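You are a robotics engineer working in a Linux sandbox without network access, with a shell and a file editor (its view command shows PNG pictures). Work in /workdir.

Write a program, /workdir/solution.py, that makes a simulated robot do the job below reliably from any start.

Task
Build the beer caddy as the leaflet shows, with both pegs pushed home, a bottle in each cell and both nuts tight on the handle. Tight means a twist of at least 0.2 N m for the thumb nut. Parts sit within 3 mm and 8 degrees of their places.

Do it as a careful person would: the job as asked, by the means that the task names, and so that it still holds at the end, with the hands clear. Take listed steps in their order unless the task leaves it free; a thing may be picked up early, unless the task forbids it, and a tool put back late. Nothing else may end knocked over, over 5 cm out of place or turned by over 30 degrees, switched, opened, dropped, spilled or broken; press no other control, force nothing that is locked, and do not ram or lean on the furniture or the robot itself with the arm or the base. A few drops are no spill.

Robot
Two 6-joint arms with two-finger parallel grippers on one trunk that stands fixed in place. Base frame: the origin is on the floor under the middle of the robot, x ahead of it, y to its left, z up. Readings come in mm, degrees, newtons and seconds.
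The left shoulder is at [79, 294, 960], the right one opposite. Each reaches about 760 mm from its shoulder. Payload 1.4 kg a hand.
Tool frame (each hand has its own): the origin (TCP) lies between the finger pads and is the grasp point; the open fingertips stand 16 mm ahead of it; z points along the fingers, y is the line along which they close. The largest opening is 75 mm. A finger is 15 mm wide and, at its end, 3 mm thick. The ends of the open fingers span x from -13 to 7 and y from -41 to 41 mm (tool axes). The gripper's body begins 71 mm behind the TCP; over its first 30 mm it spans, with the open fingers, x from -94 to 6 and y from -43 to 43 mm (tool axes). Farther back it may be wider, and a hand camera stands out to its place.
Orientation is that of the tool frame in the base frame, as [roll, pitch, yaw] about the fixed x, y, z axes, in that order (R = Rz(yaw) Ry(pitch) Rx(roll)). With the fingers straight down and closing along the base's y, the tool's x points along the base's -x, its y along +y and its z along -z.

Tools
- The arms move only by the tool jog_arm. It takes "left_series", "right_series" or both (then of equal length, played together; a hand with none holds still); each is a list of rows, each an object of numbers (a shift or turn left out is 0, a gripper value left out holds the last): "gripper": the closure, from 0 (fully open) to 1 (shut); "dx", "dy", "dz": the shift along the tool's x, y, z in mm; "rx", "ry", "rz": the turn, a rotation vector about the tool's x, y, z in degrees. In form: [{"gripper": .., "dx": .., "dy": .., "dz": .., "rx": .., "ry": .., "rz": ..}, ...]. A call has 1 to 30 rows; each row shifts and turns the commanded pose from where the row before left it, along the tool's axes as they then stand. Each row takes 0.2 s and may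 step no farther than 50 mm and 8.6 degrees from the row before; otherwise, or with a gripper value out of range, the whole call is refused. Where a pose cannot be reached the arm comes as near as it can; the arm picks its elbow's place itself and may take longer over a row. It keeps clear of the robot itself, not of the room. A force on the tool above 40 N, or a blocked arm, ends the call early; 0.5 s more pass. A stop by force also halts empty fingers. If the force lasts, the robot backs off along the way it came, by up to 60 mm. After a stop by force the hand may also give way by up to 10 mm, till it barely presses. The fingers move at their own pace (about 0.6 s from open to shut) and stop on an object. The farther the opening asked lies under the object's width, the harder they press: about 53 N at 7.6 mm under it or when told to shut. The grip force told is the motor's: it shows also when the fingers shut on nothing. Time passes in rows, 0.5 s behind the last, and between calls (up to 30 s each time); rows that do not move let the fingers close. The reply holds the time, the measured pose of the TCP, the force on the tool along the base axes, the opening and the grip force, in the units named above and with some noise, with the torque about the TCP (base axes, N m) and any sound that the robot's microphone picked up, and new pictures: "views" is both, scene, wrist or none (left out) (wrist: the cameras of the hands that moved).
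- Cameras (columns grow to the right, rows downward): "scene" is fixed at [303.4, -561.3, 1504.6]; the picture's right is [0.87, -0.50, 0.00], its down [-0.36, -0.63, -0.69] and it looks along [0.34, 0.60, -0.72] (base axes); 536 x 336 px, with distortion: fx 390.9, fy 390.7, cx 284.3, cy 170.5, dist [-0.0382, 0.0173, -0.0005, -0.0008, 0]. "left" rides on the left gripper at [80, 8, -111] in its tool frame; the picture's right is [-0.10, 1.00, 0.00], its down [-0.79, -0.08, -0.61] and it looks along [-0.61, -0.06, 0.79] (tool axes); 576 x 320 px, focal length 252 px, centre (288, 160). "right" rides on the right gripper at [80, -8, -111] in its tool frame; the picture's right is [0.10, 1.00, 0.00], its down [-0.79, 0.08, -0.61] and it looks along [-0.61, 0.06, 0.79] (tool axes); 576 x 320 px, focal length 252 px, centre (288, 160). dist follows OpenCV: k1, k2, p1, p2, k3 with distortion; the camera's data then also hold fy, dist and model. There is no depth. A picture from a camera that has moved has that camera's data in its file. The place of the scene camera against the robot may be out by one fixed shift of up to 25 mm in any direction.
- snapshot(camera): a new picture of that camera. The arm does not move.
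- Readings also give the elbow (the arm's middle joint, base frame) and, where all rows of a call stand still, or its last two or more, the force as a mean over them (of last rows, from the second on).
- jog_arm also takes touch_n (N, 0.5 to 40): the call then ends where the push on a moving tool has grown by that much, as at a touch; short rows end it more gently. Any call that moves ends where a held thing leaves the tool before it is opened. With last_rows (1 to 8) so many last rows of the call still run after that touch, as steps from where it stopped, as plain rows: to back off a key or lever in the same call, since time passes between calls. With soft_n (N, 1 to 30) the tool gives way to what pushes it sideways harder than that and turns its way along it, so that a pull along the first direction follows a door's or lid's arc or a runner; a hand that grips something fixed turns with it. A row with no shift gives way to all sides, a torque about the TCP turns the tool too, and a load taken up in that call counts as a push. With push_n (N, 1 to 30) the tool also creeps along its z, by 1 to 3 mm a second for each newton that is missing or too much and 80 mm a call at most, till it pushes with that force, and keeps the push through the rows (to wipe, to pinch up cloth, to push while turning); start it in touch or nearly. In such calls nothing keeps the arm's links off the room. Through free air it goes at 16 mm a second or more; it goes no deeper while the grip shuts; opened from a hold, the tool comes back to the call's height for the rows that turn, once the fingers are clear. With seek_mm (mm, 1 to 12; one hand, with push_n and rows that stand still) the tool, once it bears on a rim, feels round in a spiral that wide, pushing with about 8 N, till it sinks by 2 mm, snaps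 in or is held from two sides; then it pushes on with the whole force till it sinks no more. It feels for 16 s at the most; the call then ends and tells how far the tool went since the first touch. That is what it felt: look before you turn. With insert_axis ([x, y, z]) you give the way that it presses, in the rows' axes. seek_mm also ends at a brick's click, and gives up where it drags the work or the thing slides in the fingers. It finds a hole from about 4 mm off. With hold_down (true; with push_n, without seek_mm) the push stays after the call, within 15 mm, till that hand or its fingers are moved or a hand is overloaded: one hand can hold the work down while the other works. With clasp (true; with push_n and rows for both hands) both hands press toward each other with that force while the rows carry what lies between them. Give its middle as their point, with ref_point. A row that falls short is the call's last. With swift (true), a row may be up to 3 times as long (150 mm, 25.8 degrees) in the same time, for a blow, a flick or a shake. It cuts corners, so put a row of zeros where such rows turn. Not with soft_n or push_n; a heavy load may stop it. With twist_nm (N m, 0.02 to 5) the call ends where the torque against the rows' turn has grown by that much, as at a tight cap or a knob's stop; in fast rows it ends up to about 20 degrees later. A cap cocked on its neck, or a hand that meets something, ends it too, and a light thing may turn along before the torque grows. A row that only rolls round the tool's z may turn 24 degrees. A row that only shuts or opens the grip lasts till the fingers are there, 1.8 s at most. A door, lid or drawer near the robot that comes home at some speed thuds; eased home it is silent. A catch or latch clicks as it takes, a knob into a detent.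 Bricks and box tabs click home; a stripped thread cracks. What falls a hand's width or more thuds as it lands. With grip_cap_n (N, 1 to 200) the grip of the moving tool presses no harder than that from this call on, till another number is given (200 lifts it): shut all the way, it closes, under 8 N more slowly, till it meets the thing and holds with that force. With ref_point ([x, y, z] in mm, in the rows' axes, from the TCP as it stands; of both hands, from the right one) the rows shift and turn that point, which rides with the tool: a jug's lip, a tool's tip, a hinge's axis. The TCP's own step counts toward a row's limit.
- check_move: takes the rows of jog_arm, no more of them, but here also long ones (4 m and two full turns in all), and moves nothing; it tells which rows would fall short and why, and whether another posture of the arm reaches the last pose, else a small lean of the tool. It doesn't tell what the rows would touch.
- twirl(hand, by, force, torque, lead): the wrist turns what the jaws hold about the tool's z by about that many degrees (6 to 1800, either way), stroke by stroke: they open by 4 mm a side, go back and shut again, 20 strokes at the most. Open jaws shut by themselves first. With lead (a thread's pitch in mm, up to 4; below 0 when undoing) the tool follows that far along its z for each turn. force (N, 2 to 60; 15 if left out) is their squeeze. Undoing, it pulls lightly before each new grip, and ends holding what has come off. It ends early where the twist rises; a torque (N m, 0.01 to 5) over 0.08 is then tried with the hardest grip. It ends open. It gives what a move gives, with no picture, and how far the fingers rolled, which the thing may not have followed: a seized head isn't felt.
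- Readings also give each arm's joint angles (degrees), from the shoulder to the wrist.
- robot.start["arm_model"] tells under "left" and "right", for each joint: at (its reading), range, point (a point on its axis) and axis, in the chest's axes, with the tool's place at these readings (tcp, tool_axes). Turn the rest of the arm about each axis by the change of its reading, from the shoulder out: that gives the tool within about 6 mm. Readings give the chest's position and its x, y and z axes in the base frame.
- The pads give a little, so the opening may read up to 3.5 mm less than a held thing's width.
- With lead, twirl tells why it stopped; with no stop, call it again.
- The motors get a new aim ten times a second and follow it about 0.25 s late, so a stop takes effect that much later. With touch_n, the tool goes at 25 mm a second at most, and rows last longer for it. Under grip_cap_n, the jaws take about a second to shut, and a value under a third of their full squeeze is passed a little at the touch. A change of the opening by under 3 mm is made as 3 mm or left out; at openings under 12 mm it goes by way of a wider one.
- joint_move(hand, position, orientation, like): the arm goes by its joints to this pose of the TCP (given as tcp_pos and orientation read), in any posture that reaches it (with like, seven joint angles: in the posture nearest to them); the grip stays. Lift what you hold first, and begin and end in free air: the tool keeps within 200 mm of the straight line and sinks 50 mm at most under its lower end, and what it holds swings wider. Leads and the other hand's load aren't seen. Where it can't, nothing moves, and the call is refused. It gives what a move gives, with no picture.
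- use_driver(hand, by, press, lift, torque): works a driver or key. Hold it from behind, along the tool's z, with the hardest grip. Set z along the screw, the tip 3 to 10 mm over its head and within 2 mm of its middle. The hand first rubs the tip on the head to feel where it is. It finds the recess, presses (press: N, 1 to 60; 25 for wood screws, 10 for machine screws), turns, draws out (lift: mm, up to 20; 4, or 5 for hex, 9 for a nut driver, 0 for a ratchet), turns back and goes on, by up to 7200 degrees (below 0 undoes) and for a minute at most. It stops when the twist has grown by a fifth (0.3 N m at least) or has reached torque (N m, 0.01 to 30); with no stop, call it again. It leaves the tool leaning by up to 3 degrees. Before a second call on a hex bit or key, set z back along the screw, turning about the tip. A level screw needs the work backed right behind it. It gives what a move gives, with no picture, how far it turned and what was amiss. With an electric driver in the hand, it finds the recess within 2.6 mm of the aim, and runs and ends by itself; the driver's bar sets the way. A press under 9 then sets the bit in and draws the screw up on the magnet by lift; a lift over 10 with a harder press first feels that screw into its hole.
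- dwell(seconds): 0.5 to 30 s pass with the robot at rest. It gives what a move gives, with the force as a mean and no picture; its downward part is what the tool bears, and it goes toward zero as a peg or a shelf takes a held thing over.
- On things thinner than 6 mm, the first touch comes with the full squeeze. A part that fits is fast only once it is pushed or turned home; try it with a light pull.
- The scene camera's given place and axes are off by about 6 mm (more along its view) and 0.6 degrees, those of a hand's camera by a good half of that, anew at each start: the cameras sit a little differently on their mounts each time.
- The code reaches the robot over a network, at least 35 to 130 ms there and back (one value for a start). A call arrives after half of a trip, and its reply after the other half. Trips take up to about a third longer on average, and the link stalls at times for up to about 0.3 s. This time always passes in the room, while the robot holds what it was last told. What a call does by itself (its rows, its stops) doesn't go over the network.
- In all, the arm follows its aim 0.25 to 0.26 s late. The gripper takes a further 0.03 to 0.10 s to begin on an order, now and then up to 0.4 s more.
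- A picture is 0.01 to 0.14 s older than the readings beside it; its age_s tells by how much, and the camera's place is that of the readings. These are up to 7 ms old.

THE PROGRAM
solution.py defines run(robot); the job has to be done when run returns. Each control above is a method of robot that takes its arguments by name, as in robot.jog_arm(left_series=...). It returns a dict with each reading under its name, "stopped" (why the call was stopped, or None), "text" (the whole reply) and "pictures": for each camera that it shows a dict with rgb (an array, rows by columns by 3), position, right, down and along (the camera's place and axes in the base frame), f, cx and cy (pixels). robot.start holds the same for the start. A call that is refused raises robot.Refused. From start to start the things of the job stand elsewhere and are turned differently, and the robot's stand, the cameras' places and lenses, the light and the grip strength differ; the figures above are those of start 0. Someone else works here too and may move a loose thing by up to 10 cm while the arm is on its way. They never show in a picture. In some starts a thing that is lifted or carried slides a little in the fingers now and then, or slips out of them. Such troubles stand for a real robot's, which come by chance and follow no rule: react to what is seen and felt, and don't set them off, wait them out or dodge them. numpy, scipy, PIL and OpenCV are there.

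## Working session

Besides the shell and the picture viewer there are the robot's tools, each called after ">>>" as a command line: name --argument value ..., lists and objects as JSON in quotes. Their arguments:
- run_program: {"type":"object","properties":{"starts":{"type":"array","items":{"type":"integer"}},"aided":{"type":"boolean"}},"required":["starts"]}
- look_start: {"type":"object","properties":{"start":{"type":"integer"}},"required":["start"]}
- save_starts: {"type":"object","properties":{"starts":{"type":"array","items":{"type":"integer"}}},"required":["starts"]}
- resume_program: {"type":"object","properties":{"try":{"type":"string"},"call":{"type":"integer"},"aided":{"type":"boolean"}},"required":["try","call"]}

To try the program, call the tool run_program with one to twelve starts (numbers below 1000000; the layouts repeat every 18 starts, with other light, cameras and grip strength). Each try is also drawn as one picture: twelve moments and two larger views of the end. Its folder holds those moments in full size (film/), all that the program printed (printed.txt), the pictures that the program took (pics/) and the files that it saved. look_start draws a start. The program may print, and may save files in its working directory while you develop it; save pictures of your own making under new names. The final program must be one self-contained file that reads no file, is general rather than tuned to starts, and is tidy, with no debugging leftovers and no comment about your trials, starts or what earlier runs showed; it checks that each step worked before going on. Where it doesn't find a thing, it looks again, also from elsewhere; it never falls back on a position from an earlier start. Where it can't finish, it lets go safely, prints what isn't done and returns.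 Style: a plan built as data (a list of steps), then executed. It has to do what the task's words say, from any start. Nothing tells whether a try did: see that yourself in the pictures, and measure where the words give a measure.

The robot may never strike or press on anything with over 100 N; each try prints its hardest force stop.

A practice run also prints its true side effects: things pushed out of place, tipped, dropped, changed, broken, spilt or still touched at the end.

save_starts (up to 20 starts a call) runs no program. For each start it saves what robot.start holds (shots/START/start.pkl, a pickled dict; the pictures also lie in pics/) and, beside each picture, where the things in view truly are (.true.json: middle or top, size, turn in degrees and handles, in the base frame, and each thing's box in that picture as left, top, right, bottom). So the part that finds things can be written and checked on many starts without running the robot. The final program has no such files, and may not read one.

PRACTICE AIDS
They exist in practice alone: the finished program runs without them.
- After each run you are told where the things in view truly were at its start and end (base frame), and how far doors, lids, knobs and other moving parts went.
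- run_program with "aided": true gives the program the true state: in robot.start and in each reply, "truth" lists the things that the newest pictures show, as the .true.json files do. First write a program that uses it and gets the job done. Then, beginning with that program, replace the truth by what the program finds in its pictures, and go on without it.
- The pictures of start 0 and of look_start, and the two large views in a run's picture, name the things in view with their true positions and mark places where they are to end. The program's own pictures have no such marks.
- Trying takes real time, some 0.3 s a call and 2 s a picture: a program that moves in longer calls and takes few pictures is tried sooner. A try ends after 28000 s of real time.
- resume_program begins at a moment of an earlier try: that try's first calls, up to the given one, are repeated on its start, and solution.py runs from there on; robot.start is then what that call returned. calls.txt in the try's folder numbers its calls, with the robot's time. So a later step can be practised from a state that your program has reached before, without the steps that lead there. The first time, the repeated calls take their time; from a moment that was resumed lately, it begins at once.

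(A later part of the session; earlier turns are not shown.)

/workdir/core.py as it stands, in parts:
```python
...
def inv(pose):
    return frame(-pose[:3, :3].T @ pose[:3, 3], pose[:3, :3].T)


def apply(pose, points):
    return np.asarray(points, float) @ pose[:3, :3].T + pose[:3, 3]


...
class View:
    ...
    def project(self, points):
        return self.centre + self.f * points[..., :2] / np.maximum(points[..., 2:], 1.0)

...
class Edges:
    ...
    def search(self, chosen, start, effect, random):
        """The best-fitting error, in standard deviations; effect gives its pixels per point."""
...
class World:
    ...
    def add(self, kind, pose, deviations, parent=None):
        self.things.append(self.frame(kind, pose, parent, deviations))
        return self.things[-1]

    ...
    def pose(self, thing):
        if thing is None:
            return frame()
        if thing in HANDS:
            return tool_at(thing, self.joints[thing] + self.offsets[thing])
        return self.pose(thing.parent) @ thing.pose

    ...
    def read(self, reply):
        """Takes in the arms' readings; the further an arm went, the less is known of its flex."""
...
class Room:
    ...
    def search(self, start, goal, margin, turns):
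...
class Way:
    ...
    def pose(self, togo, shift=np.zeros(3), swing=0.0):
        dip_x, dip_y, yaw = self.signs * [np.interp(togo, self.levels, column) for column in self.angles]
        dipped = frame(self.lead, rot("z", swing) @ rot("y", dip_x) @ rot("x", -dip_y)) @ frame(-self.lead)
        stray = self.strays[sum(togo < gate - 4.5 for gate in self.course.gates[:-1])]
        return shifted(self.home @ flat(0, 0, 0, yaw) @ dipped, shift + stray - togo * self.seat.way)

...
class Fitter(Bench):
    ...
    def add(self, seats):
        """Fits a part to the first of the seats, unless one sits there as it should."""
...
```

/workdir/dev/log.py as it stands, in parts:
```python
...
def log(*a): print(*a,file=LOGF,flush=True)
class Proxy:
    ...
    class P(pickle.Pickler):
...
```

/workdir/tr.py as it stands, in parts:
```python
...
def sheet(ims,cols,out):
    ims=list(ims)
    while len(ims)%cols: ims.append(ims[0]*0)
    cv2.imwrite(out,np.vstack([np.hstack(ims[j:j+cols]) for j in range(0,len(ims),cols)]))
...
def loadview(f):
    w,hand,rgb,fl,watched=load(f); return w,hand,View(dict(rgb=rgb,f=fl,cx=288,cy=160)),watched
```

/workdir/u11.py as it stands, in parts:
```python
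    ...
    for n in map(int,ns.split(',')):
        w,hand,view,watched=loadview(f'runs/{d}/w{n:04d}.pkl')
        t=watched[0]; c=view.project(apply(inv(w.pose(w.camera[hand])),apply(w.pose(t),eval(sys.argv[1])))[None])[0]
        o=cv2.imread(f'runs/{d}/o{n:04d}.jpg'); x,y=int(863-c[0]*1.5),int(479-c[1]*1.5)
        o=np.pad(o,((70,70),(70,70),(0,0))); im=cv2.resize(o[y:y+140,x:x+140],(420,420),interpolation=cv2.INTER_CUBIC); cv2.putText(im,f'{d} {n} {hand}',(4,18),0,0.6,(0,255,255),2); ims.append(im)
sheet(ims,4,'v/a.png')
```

View /workdir/v/a.png

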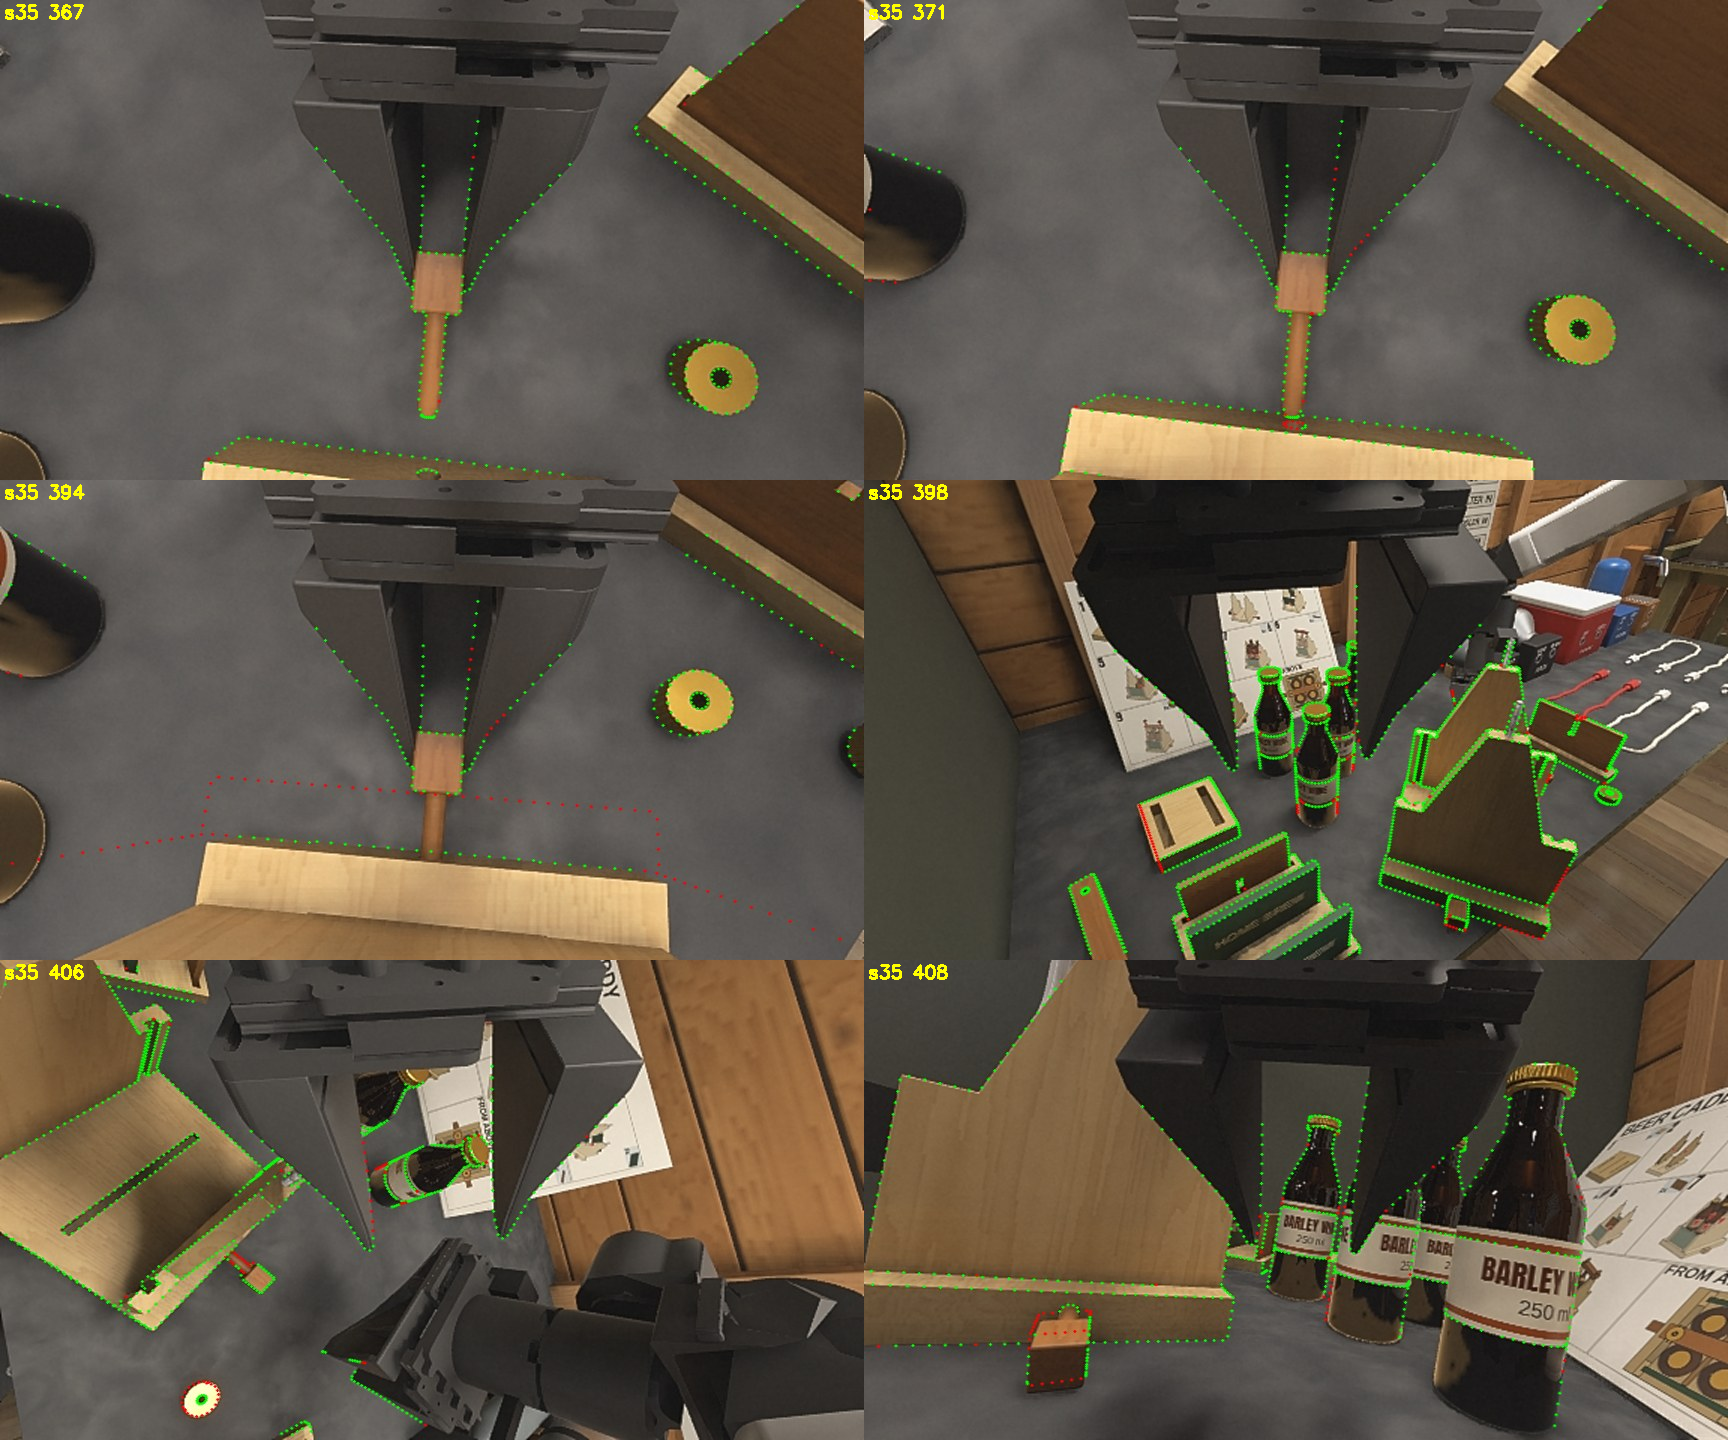

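```bash
cd /workdir && cat > u16.py <<'EOF'
import re,sys,glob
for d in sorted(glob.glob(f'runs/{sys.argv[1]}_start*')):
    L=open(d+'/log.txt').read().split('\n'); on=False
    for l in L:
        if "fit ('right', 'peg')" in l: on=True; eyes=set(); P=[]; head=l.split()[0]
        elif on and l.strip().startswith('look') and not P: eyes.add(l.split()[2][0])
        elif on and 'press' in l and 'togo' in l:
            m=re.search(r'togo (\S+) off \[(.*?)\]',l); P.append((float(m[1]),*map(float,m[2].split()[1:])))
        elif on and ('leave' in l or 'TROUBLE' in l):
            on=False; z=[p[2] for p in P if p[0]<32]; y=[p[1] for p in P if p[0]<32]
            print(d[-7:],head,''.join(sorted(eyes)),len(P),'z %.1f'%(sum(z)/max(len(z),1)),'y %.1f'%(sum(y)/max(len(y),1)),' '.join('%.0f'%p[0] for p in P[:22]))
        elif 'TROUBLE' in l and 'peg' in l and 'no way' not in l: print('     ',l[:70])
EOF
python u16.py 039
```

```text
      TROUBLE 3 Changed('the peg is not where it was') add>fetch>take>grasp>
start18 [147 lr 5 z 0.4 y 0.2 34 25 12 -1 -1
start18 [250 lr 5 z 0.4 y -0.8 37 28 11 -0 -1
      TROUBLE 5 Changed('the other peg is no longer home') lock
start18 [340 lr 8 z 1.8 y -1.5 41 36 23 23 17 9 2 -4
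      TROUBLE 5 Changed('the peg sits badly') lock>add
start18 [408 lr 5 z 1.5 y 0.5 37 30 14 0 -0
start25 [188 lr 9 z 1.1 y -0.4 36 27 15 4 4 3 2 0 0
start25 [379 lr 5 z 1.3 y -0.5 34 24 12 -1 -1
      TROUBLE 5 Changed('the other peg is no longer home') lock
start27 [101 lr 5 z 0.1 y 0.2 34 26 13 0 -1
start27 [247 lr 37 z 1.6 y -1.2 38 37 37 37 34 34 35 33 32 23 14 6 6 5 1 -0 39 38 36 36 36 35
start27 [327 lr 5 z 0.5 y 0.1 36 27 11 -0 -1
      TROUBLE 5 Changed('the other peg is no longer home') lock
start28 [137 lr 5 z 0.2 y -0.5 37 29 13 0 -1
start28 [329 lr 5 z 1.2 y -0.8 35 26 12 -0 -1
start30 [220 lr 5 z -0.0 y -1.3 34 26 14 1 -0
start30 [363 lr 7 z 0.0 y 0.1 37 28 14 3 3 1 0
      TROUBLE 5 Changed('the peg is not seen at its place') lock>sits
start31 [126 lr 5 z 0.8 y 0.4 35 25 13 0 -1
start31 [279 r 21 z -2.9 y 1.5 38 37 36 34 29 28 25 23 21 20 18 16 14 13 10 7 5 4 3 1 0
      TROUBLE 5 Changed('the peg sits badly') lock>add
start31 [351 r 19 z -3.2 y 1.1 37 35 30 25 25 24 21 20 18 16 13 11 9 7 5 3 2 -2 -2
      TROUBLE 5 Changed('the peg sits badly') lock>add
start31 [421 r 45 z -3.5 y 3.9 38 31 23 21 19 18 17 16 14 14 13 13 12 11 10 40 38 35 34 32 31 29
      TROUBLE 5 Changed('the other peg is no longer home') lock
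start31 [585 lr 6 z 0.0 y 0.6 42 36 29 15 -1 -2
      TROUBLE 5 Changed('the other peg is no longer home') lock
start31 [687 lr 13 z 1.4 y -1.0 28 27 25 22 19 17 14 12 9 6 4 -0 -1
start32 [122 lr 34 z -0.8 y -0.0 38 38 38 38 35 34 35 34 31 30 31 30 27 27 27 25 22 21 22 21 17 16
      TROUBLE 3 Changed('the peg is not seen at its place') add>sits
start32 [203 lr 5 z 0.7 y -0.5 36 29 14 -0 -0
start32 [319 r 15 z -2.1 y 2.0 37 36 33 27 21 20 19 13 12 10 8 7 6 -0 -1
      TROUBLE 5 Changed('the peg sits badly') lock>add
start32 [386 r 17 z -1.9 y 1.0 37 36 35 29 26 25 23 18 16 16 14 10 8 7 6 1 0
      TROUBLE 5 Changed('the peg sits badly') lock>add
start32 [468 lr 21 z 1.1 y 0.7 37 28 20 19 18 17 11 8 7 5 4 2 -0 -1 36 27 13 2 2 1 1
      TROUBLE 5 Changed('the other peg is no longer home') lock
      TROUBLE 5 Changed('the other peg is no longer home') lock
start32 [652 lr 16 z -5.7 y 1.4 42 39 38 36 30 27 22 17 16 14 8 8 3 2 -2 -2
      TROUBLE 5 Changed('the peg is not seen at its place') lock>sits
      TROUBLE 5 Changed('the peg is not seen at its place') lock>sits
      TROUBLE 5 Changed('the other peg is no longer home') lock
start33 [193 lr 7 z -0.2 y 1.7 38 37 30 21 14 0 -0
      TROUBLE 3 Changed('the peg sits badly') add
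start33 [250 lr 5 z 0.0 y 0.5 35 24 14 -0 -0
start33 [353 lr 5 z 0.1 y 0.1 33 24 12 -1 -1
      TROUBLE 5 Changed('the other peg is no longer home') lock
start33 [439 lr 5 z 1.3 y 0.2 39 31 16 -3 -5
      TROUBLE 5 Changed('the other peg is no longer home') lock
start33 [545 lr 5 z 0.8 y -0.5 35 26 11 -1 -1
start34 [177 lr 5 z 0.9 y 0.5 34 25 12 -1 -2
start34 [335 lr 5 z 0.8 y 0.1 35 25 12 -1 -2
start35 [170 lr 5 z -0.0 y -0.6 36 28 13 -0 -1
start35 [365 r 19 z -1.9 y 0.8 37 36 31 26 26 24 22 21 20 17 15 14 11 8 6 3 2 0 -1
      TROUBLE 5 Changed('the peg sits badly') lock>add
start35 [440 r 14 z -2.0 y 0.1 37 36 35 31 24 19 18 15 11 10 6 4 2 -4
      TROUBLE 5 Changed('the peg sits badly') lock>add
start35 [504 r 15 z -2.5 y -0.0 37 35 34 31 24 19 19 18 17 11 9 8 6 1 -1
      TROUBLE 5 Changed('the peg sits badly') lock>add
start35 [568 r 15 z -3.2 y 2.1 37 36 33 27 21 20 18 14 11 10 8 5 3 1 0
      TROUBLE 5 Changed('the peg sits badly') lock>add
start35 [630 r 20 z -2.1 y 0.4 37 35 35 31 25 20 19 17 14 13 12 11 8 5 5 3 3 2 1 0
      TROUBLE 5 Changed('the peg sits badly') lock>add
start35 [701 lr 67 z 0.3 y -0.7 40 40 38 36 35 34 32 29 28 27 25 24 23 22 20 20 20 18 16 15 15 13
      TROUBLE 5 Changed('the peg sits badly') lock>add
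start39 [124 lr 5 z 0.0 y -0.3 36 30 14 0 -0
start39 [243 lr 5 z 0.6 y 0.2 37 28 13 -0 -0
```

```bash
cd /workdir && for s in 18 39 28 30 33 27 31 32 35 25 34; do echo "--- $s"; grep -E "grasp .*end board|slide |sits peg|step [345] |other peg" runs/039_start$s/log.txt | sed -n '/step 3 /,/step 5/p' | sed -E 's/np\.float64//g; s/array//g; s/ +/ /g' | cut -c1-110 | head -14; done
```

```text
--- 18
== state 170 t=297.6 step 3 True
[170 298s] slide (([460., 98., 740.]), -164)
[170 298s] grasp ('left', 'end board', ([565., 161., 744.]), (1.2))
[187 344s] slide (([402., 96., 740.]), 116)
[187 344s] grasp ('right', 'end board', ([396., 78., 744.]), (1.3))
== state 203 t=372.6 step 4 True
 sits peg [ 0.75 11.84 0.65 30.33] [ 0.35 0.33 -0.12] [ 2.41 -0.24 -0.26]
 sits peg [0.51 6.73 0. 0. ] [ 3.34 -0.42 0.35] [ 0.4 -0.29 -0.34]
 sits peg [ 0.31 24.2 0. 0. ] [1.1 0. 0. ] [0. 0. 0.]
 sits peg [ 0.71 35.52 0. 0. ] [ 4.84 0.18 -0.1 ] [-3.92 0.99 -0.13]
[283 514s] slide (([402., 65., 740.]), -158)
[283 514s] grasp ('left', 'end board', ([375., 150., 744.]), (1.2))
[299 560s] slide (([402., 59., 740.]), 118)
[299 560s] grasp ('right', 'end board', ([334., 43., 744.]), (1.3))
--- 39
== state 148 t=253.7 step 3 True
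[148 254s] slide (([397., 59., 740.]), 175)
[148 254s] grasp ('left', 'end board', ([438., 31., 744.]), (0.9))
[163 298s] slide (([350., 52., 740.]), 126)
[163 298s] grasp ('right', 'end board', ([330., 67., 744.]), (1.0))
== state 178 t=325.4 step 4 True
 sits peg [ 0.77 6.86 0.72 24.08] [-0.25 0.16 -0.44] [-1.89 -1.03 -0.26]
 sits peg [0 0 0 0] [ 0.09 0.27 -0.68] [-0.24 1.31 0.33]
 sits peg [ 0.57 32.74 0. 0. ] [ 0.33 -0.09 -0.02] [-13.78 0.14 -0.07]
== state 275 t=495.9 step 5 True
--- 28
== state 162 t=287.6 step 3 True
[181 338s] slide (([411., 159., 740.]), -155)
[181 338s] grasp ('left', 'end board', ([458., 105., 744.]), (1.0))
[227 431s] slide (([350., 88., 740.]), 127)
[227 431s] grasp ('right', 'end board', ([351., 132., 744.]), (1.4))
== state 241 t=457.6 step 4 True
 sits peg [ 0.72 10.38 0.72 25.5 ] [ 0.41 -0.01 0.01] [ 0.87 -0.5 -0.19]
 sits peg [0 0 0 0] [ 0.15 -0.3 0.1 ] [-1.09 0.4 -0.22]
 sits peg [ 0.4 27.56 0.61 17.91] [ 0.33 0.33 -0.19] [-9.69 0.24 0.26]
== state 358 t=678.0 step 5 True
--- 30
== state 242 t=438.1 step 3 True
[242 438s] slide (([431., 116., 740.]), -161)
[242 438s] grasp ('left', 'end board', ([487., 88., 744.]), (1.1))
[296 574s] slide (([350., 113., 740.]), 123)
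[296 574s] grasp ('right', 'end board', ([375., 96., 744.]), (1.3))
== state 313 t=605.5 step 4 True
 sits peg [ 0.75 10.4 0.63 29.03] [0.34 0.28 0.15] [-0.13 -0.65 0.14]
 sits peg [0 0 0 0] [ 0.28 -0.14 -0.69] [2.01 0.84 0.19]
 sits peg [ 0.3 30.97 0.54 29.07] [ 1.18 0.18 -0.22] [10.92 0.42 -0.4 ]
 sits peg [ 0.48 31.7 0.45 34.15] [ 1.44 -0.43 -0.56] [10.6 1.28 -0.38]
 sits peg [0 0 0 0] [0.4 0.29 0.32] [-0.08 -0.97 0.13]
 sits peg [ 0.88 21.44 0.71 12.15] [-0.15 -0.4 -0.13] [-6.37 -0.37 0.36]
 sits peg [0 0 0 0] [ 1.33 -0.47 -0.66] [10.18 1.26 -0.66]
 sits peg [ 0.44 36.92 0.57 17.6 ] [ 0.59 0.06 -0.04] [10.17 -0.19 -0.07]
--- 33
== state 274 t=485.5 step 3 True
[312 575s] slide (([386., -34., 740.]), -160)
[312 575s] grasp ('left', 'end board', ([387., 66., 744.]), (1.2))
[326 602s] slide (([371., -2., 740.]), 119)
[326 602s] grasp ('right', 'end board', ([325., -58., 744.]), (1.2))
== state 341 t=631.0 step 4 True
 sits peg [ 0.89 4.61 0.64 24. ] [0.45 0.13 0.04] [ 1. -0.65 -0.12]
 sits peg [0 0 0 0] [ 0.05 -0.09 -0.26] [-0.55 1.02 -0.14]
 sits peg [ 0.55 36.87 0. 0. ] [ 5.14 0.1 -0.24] [10.74 1.1 0.49]
 sits peg [ 0.55 36.77 0. 0. ] [ 6.09 -0.26 -0.09] [ 4.16 0.08 -0.53]
[386 708s] slide (([364., 3., 740.]), -164)
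[386 708s] grasp ('left', 'end board', ([333., 58., 744.]), (1.4))
[400 751s] slide (([350., -2., 740.]), 126)
[400 751s] grasp ('right', 'end board', ([305., -22., 744.]), (1.1))
--- 27
== state 124 t=215.1 step 3 True
[141 254s] slide (([548., 18., 740.]), -165)
[141 254s] grasp ('left', 'end board', ([618., -70., 744.]), (1.5))
[175 335s] slide (([449., -13., 740.]), 157)
[175 335s] grasp ('left', 'end board', ([489., 1., 744.]), (1.1))
[206 394s] slide (([425., 60., 740.]), 112)
[206 394s] grasp ('right', 'end board', ([514., -36., 744.]), (1.1))
== state 220 t=418.6 step 4 True
 sits peg [ 0.79 10.13 0.73 29.4 ] [0.45 0.19 0.03] [ 1.66 -0.42 -0.17]
 sits peg [0.63 8.56 0. 0. ] [ 3.5 0.08 -0.2 ] [-10.51 0.04 0.22]
 sits peg [ 0.46 25.63 0. 0. ] [ 4.32 0.25 -0.31] [-10.63 0.72 0.27]
 sits peg [ 0.77 40.97 0.6 18.72] [ 4.92 0.01 -0.61] [-11.91 1.94 -0.49]
[362 710s] slide (([437., 61., 740.]), -166)
[362 710s] grasp ('left', 'end board', ([384., 135., 744.]), (1.3))
--- 31
== state 147 t=271.2 step 3 True
[201 383s] slide (([350., -0., 740.]), 127)
[201 383s] grasp ('left', 'end board', ([495., 37., 744.]), (1.6))
== state 216 t=411.9 step 4 True
 sits peg [ 0. 0. 0.24 29.86] [0. 0. 0.] [0. 0. 0.]
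 sits peg [ 0.08 15.67 0.2 29.81] [-1.1 0. 0. ] [0. 0. 0.]
 sits peg [ 0.72 21.8 0.57 44.24] [-22.93 -0.39 -1.16] [ 1.86 -2.38 0.2 ]
 sits peg [ 0.8 22.09 0.64 42.24] [-23. -0.59 -1.33] [ 1.6 -3.91 0.19]
 sits peg [ 0.28 4.87 0.1 46.04] [-1.1 0. 0. ] [0. 0. 0.]
 sits peg [ 0.23 5.66 0.47 33.01] [-23.56 0.09 -0.18] [-0.15 -0.84 -0.32]
 sits peg [ 0.07 8.95 0.19 30.26] [0. 0. 0.] [0. 0. 0.]
 sits peg [ 0.11 8.24 0.11 22.82] [-1.1 0. 0. ] [0. 0. 0.]
 sits peg [ 0.64 23.33 0.49 28.21] [-25.7 -0.04 -0.75] [-3.85 -1.1 0.84]
 sits peg [ 0.73 22.22 0.55 27.36] [-24.9 -0.17 -1.4 ] [-3.79 -1.56 1.15]
--- 32
== state 225 t=462.9 step 3 True
[225 463s] slide (([374., 33., 740.]), -178)
[225 463s] grasp ('left', 'end board', ([402., 44., 744.]), (1.2))
[240 505s] slide (([350., 56., 740.]), 126)
[240 505s] grasp ('right', 'end board', ([312., 30., 744.]), (1.0))
== state 253 t=527.7 step 4 True
 sits peg [ 0. 0. 0.2 31.85] [0. 0. 0.] [0. 0. 0.]
 sits peg [ 0.19 14.79 0.12 27.93] [-1.1 0. 0. ] [0. 0. 0.]
 sits peg [ 0.6 17.47 0.62 56.07] [-23.5 0.32 -1.16] [ 4.14 -2.79 -0.05]
 sits peg [ 0.62 21.99 0.65 49.73] [-23.33 0.41 -1.33] [-0.51 -4.28 0.41]
 sits peg [ 0.11 13.66 0.06 21.56] [-1.1 0. 0. ] [0. 0. 0.]
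 sits peg [ 0.69 20.87 0.51 39.09] [-23.38 -0.11 -0.64] [0.05 0.09 0.11]
 sits peg [ 0. 0. 0.16 27.41] [0. 0. 0.] [0. 0. 0.]
 sits peg [ 0.1 17.36 0.05 28.49] [-1.1 0. 0. ] [0. 0. 0.]
--- 35
== state 193 t=387.6 step 3 True
[193 388s] slide (([400., 113., 740.]), -167)
[193 388s] grasp ('left', 'end board', ([427., 36., 744.]), (1.1))
[226 458s] slide (([350., 48., 740.]), 127)
[226 458s] grasp ('right', 'end board', ([339., 98., 744.]), (1.1))
== state 242 t=488.6 step 4 True
 sits peg [ 0. 0. 0.21 29.58] [0. 0. 0.] [0. 0. 0.]
 sits peg [ 0.1 16.43 0.14 18.11] [-1.1 0. 0. ] [0. 0. 0.]
 sits peg [ 0.7 12.7 0.52 41.78] [-24.85 0.32 -0.2 ] [-5.7 -0.6 -0.66]
 sits peg [ 0.62 12.67 0.54 42.21] [-24.69 0.48 -0.37] [-5.17 -0.76 -0.56]
 sits peg [ 0.1 16.86 0.16 16.07] [-1.1 0. 0. ] [0. 0. 0.]
 sits peg [ 0.63 29.81 0.52 21.3 ] [-25.41 0.48 -1.28] [ 4.83 -3.15 -0.89]
 sits peg [ 0. 0. 0.22 29.82] [0. 0. 0.] [0. 0. 0.]
 sits peg [ 0.18 16.21 0.29 27.36] [-1.1 0. 0. ] [0. 0. 0.]
--- 25
== state 213 t=450.4 step 3 True
[248 541s] slide (([417., 65., 740.]), -178)
[248 541s] grasp ('left', 'end board', ([459., 47., 745.]), (1.2))
[298 636s] slide (([350., 89., 740.]), 122)
[298 636s] grasp ('right', 'end board', ([357., 61., 745.]), (1.1))
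== state 315 t=668.3 step 4 True
 sits peg [ 0.72 13.89 0.71 23.17] [ 0.37 -0.14 -0.42] [-1.13 -0.85 0.13]
 sits peg [0 0 0 0] [ 1.91 0.25 -0.61] [0.21 0.59 0.57]
 sits peg [ 0.42 30.14 0.43 24.9 ] [1.1 0. 0. ] [0. 0. 0.]
 sits peg [ 0.52 37.8 0.55 23.92] [ 3.79 0.05 -0.49] [-7.77 1.73 -0.31]
[416 858s] slide (([352., 84., 740.]), -170)
[416 858s] grasp ('left', 'end board', ([320., 148., 744.]), (1.3))
[432 905s] slide (([350., 77., 740.]), 124)
[432 905s] grasp ('right', 'end board', ([292., 69., 744.]), (1.1))
--- 34
== state 200 t=362.6 step 3 True
[220 412s] slide (([415., 81., 740.]), 178)
[220 412s] grasp ('left', 'end board', ([497., 81., 744.]), (1.2))
[270 527s] slide (([356., 72., 740.]), 124)
[270 527s] grasp ('right', 'end board', ([349., 85., 744.]), (1.1))
== state 285 t=555.8 step 4 True
 sits peg [ 0.68 7.35 0.71 29.59] [ 0.74 0.35 -0.24] [-0. -0.83 0.1 ]
 sits peg [0.62 9.07 0. 0. ] [ 0.12 -0.26 -0.26] [10.23 1.51 -0.01]
== state 359 t=670.4 step 5 True
```

```bash
cd /workdir && for s in 39 28 30 33 27 34; do echo "--- $s"; grep -B3 -E "sits peg.*\[ ?-?(9|10|11|13)\.[0-9]+ " runs/039_start$s/log.txt | grep -E "look|sits" | cut -c1-120 | head -6; done
```

```text
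--- 39
   look 273 left 0.1s peg:0.57/33 | missing
   look 275 right 0.1s  | missing
   sits peg [ 0.57 32.74  0.    0.  ] [ 0.33 -0.09 -0.02] [-13.78   0.14  -0.07]
--- 28
   sits peg [0 0 0 0] [ 0.15 -0.3   0.1 ] [-1.09  0.4  -0.22]
   look 355 left 0.1s peg:0.40/28 | missing
   look 358 right 0.2s peg:0.61/18 | missing
   sits peg [ 0.4  27.56  0.61 17.91] [ 0.33  0.33 -0.19] [-9.69  0.24  0.26]
--- 30
   sits peg [0 0 0 0] [ 0.28 -0.14 -0.69] [2.01 0.84 0.19]
   look 392 left 0.1s floor:0.58/42 peg:0.30/31 | missing
   look 395 right 0.1s peg:0.54/29 | missing
   sits peg [ 0.3  30.97  0.54 29.07] [ 1.18  0.18 -0.22] [10.92  0.42 -0.4 ]
   look 397 left 0.1s peg:0.48/32 bottle:0.08/5 | missing
   look 399 right 0.1s peg:0.45/34 | missing
--- 33
   look 380 left 0.1s peg:0.55/37 | missing
   look 382 right 0.1s  | missing
   sits peg [ 0.55 36.87  0.    0.  ] [ 5.14  0.1  -0.24] [10.74  1.1   0.49]
   sits peg [ 0.    0.    0.18 32.05] [-1.1  0.   0. ] [0. 0. 0.]
   look 427 left 0.1s peg:0.57/15 | missing
   look 429 right 0.1s peg:0.53/50 | missing
--- 27
   sits peg [ 0.79 10.13  0.73 29.4 ] [0.45 0.19 0.03] [ 1.66 -0.42 -0.17]
   look 352 left 0.1s peg:0.63/9 | missing
   look 353 right 0.1s  | missing
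   sits peg [0.63 8.56 0.   0.  ] [ 3.5   0.08 -0.2 ] [-10.51   0.04   0.22]
   look 355 left 0.1s peg:0.46/26 | missing
   look 357 right 0.1s nut:0.59/13 | missing
--- 34
   sits peg [ 0.68  7.35  0.71 29.59] [ 0.74  0.35 -0.24] [-0.   -0.83  0.1 ]
   look 358 left 0.1s slat r:0.56/20 peg:0.62/9 nut:0.54/5 | missing
   look 359 right 0.1s  | missing
   sits peg [0.62 9.07 0.   0.  ] [ 0.12 -0.26 -0.26] [10.23  1.51 -0.01]
```

```bash
cd /workdir && cat > u17.py <<'EOF'
from tr import *
import sys
ims=[]
for a in sys.argv[1:]:
    d,ns=a.split(':')
    for n in map(int,ns.split(',')):
        w,hand,view,watched=loadview(f'runs/{d}/w{n:04d}.pkl')
        t=watched[0]; c=view.project(apply(inv(w.pose(w.camera[hand])),apply(w.pose(t),(-19,0,0)))[None])[0]
        o=cv2.imread(f'runs/{d}/o{n:04d}.jpg'); x,y=int(863-c[0]*1.5),int(479-c[1]*1.5)
        r=cv2.resize(view.rgb[::-1,::-1,::-1].copy(),(864,480),interpolation=cv2.INTER_CUBIC); r=(255*(r/255.)**0.6).astype(np.uint8)
        for o in (r,o):
            o=np.pad(o,((70,70),(70,70),(0,0))); im=cv2.resize(o[y:y+140,x:x+140],(420,420),interpolation=cv2.INTER_CUBIC); cv2.putText(im,f'{d} {n} {hand}',(4,18),0,0.6,(0,255,255),2); ims.append(im)
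sheet(ims,4,'v/a.png')
EOF
python u17.py 039_start39:273 039_start28:355,358 039_start30:397 039_start33:380 039_start27:355
```

```text
(no output)
```

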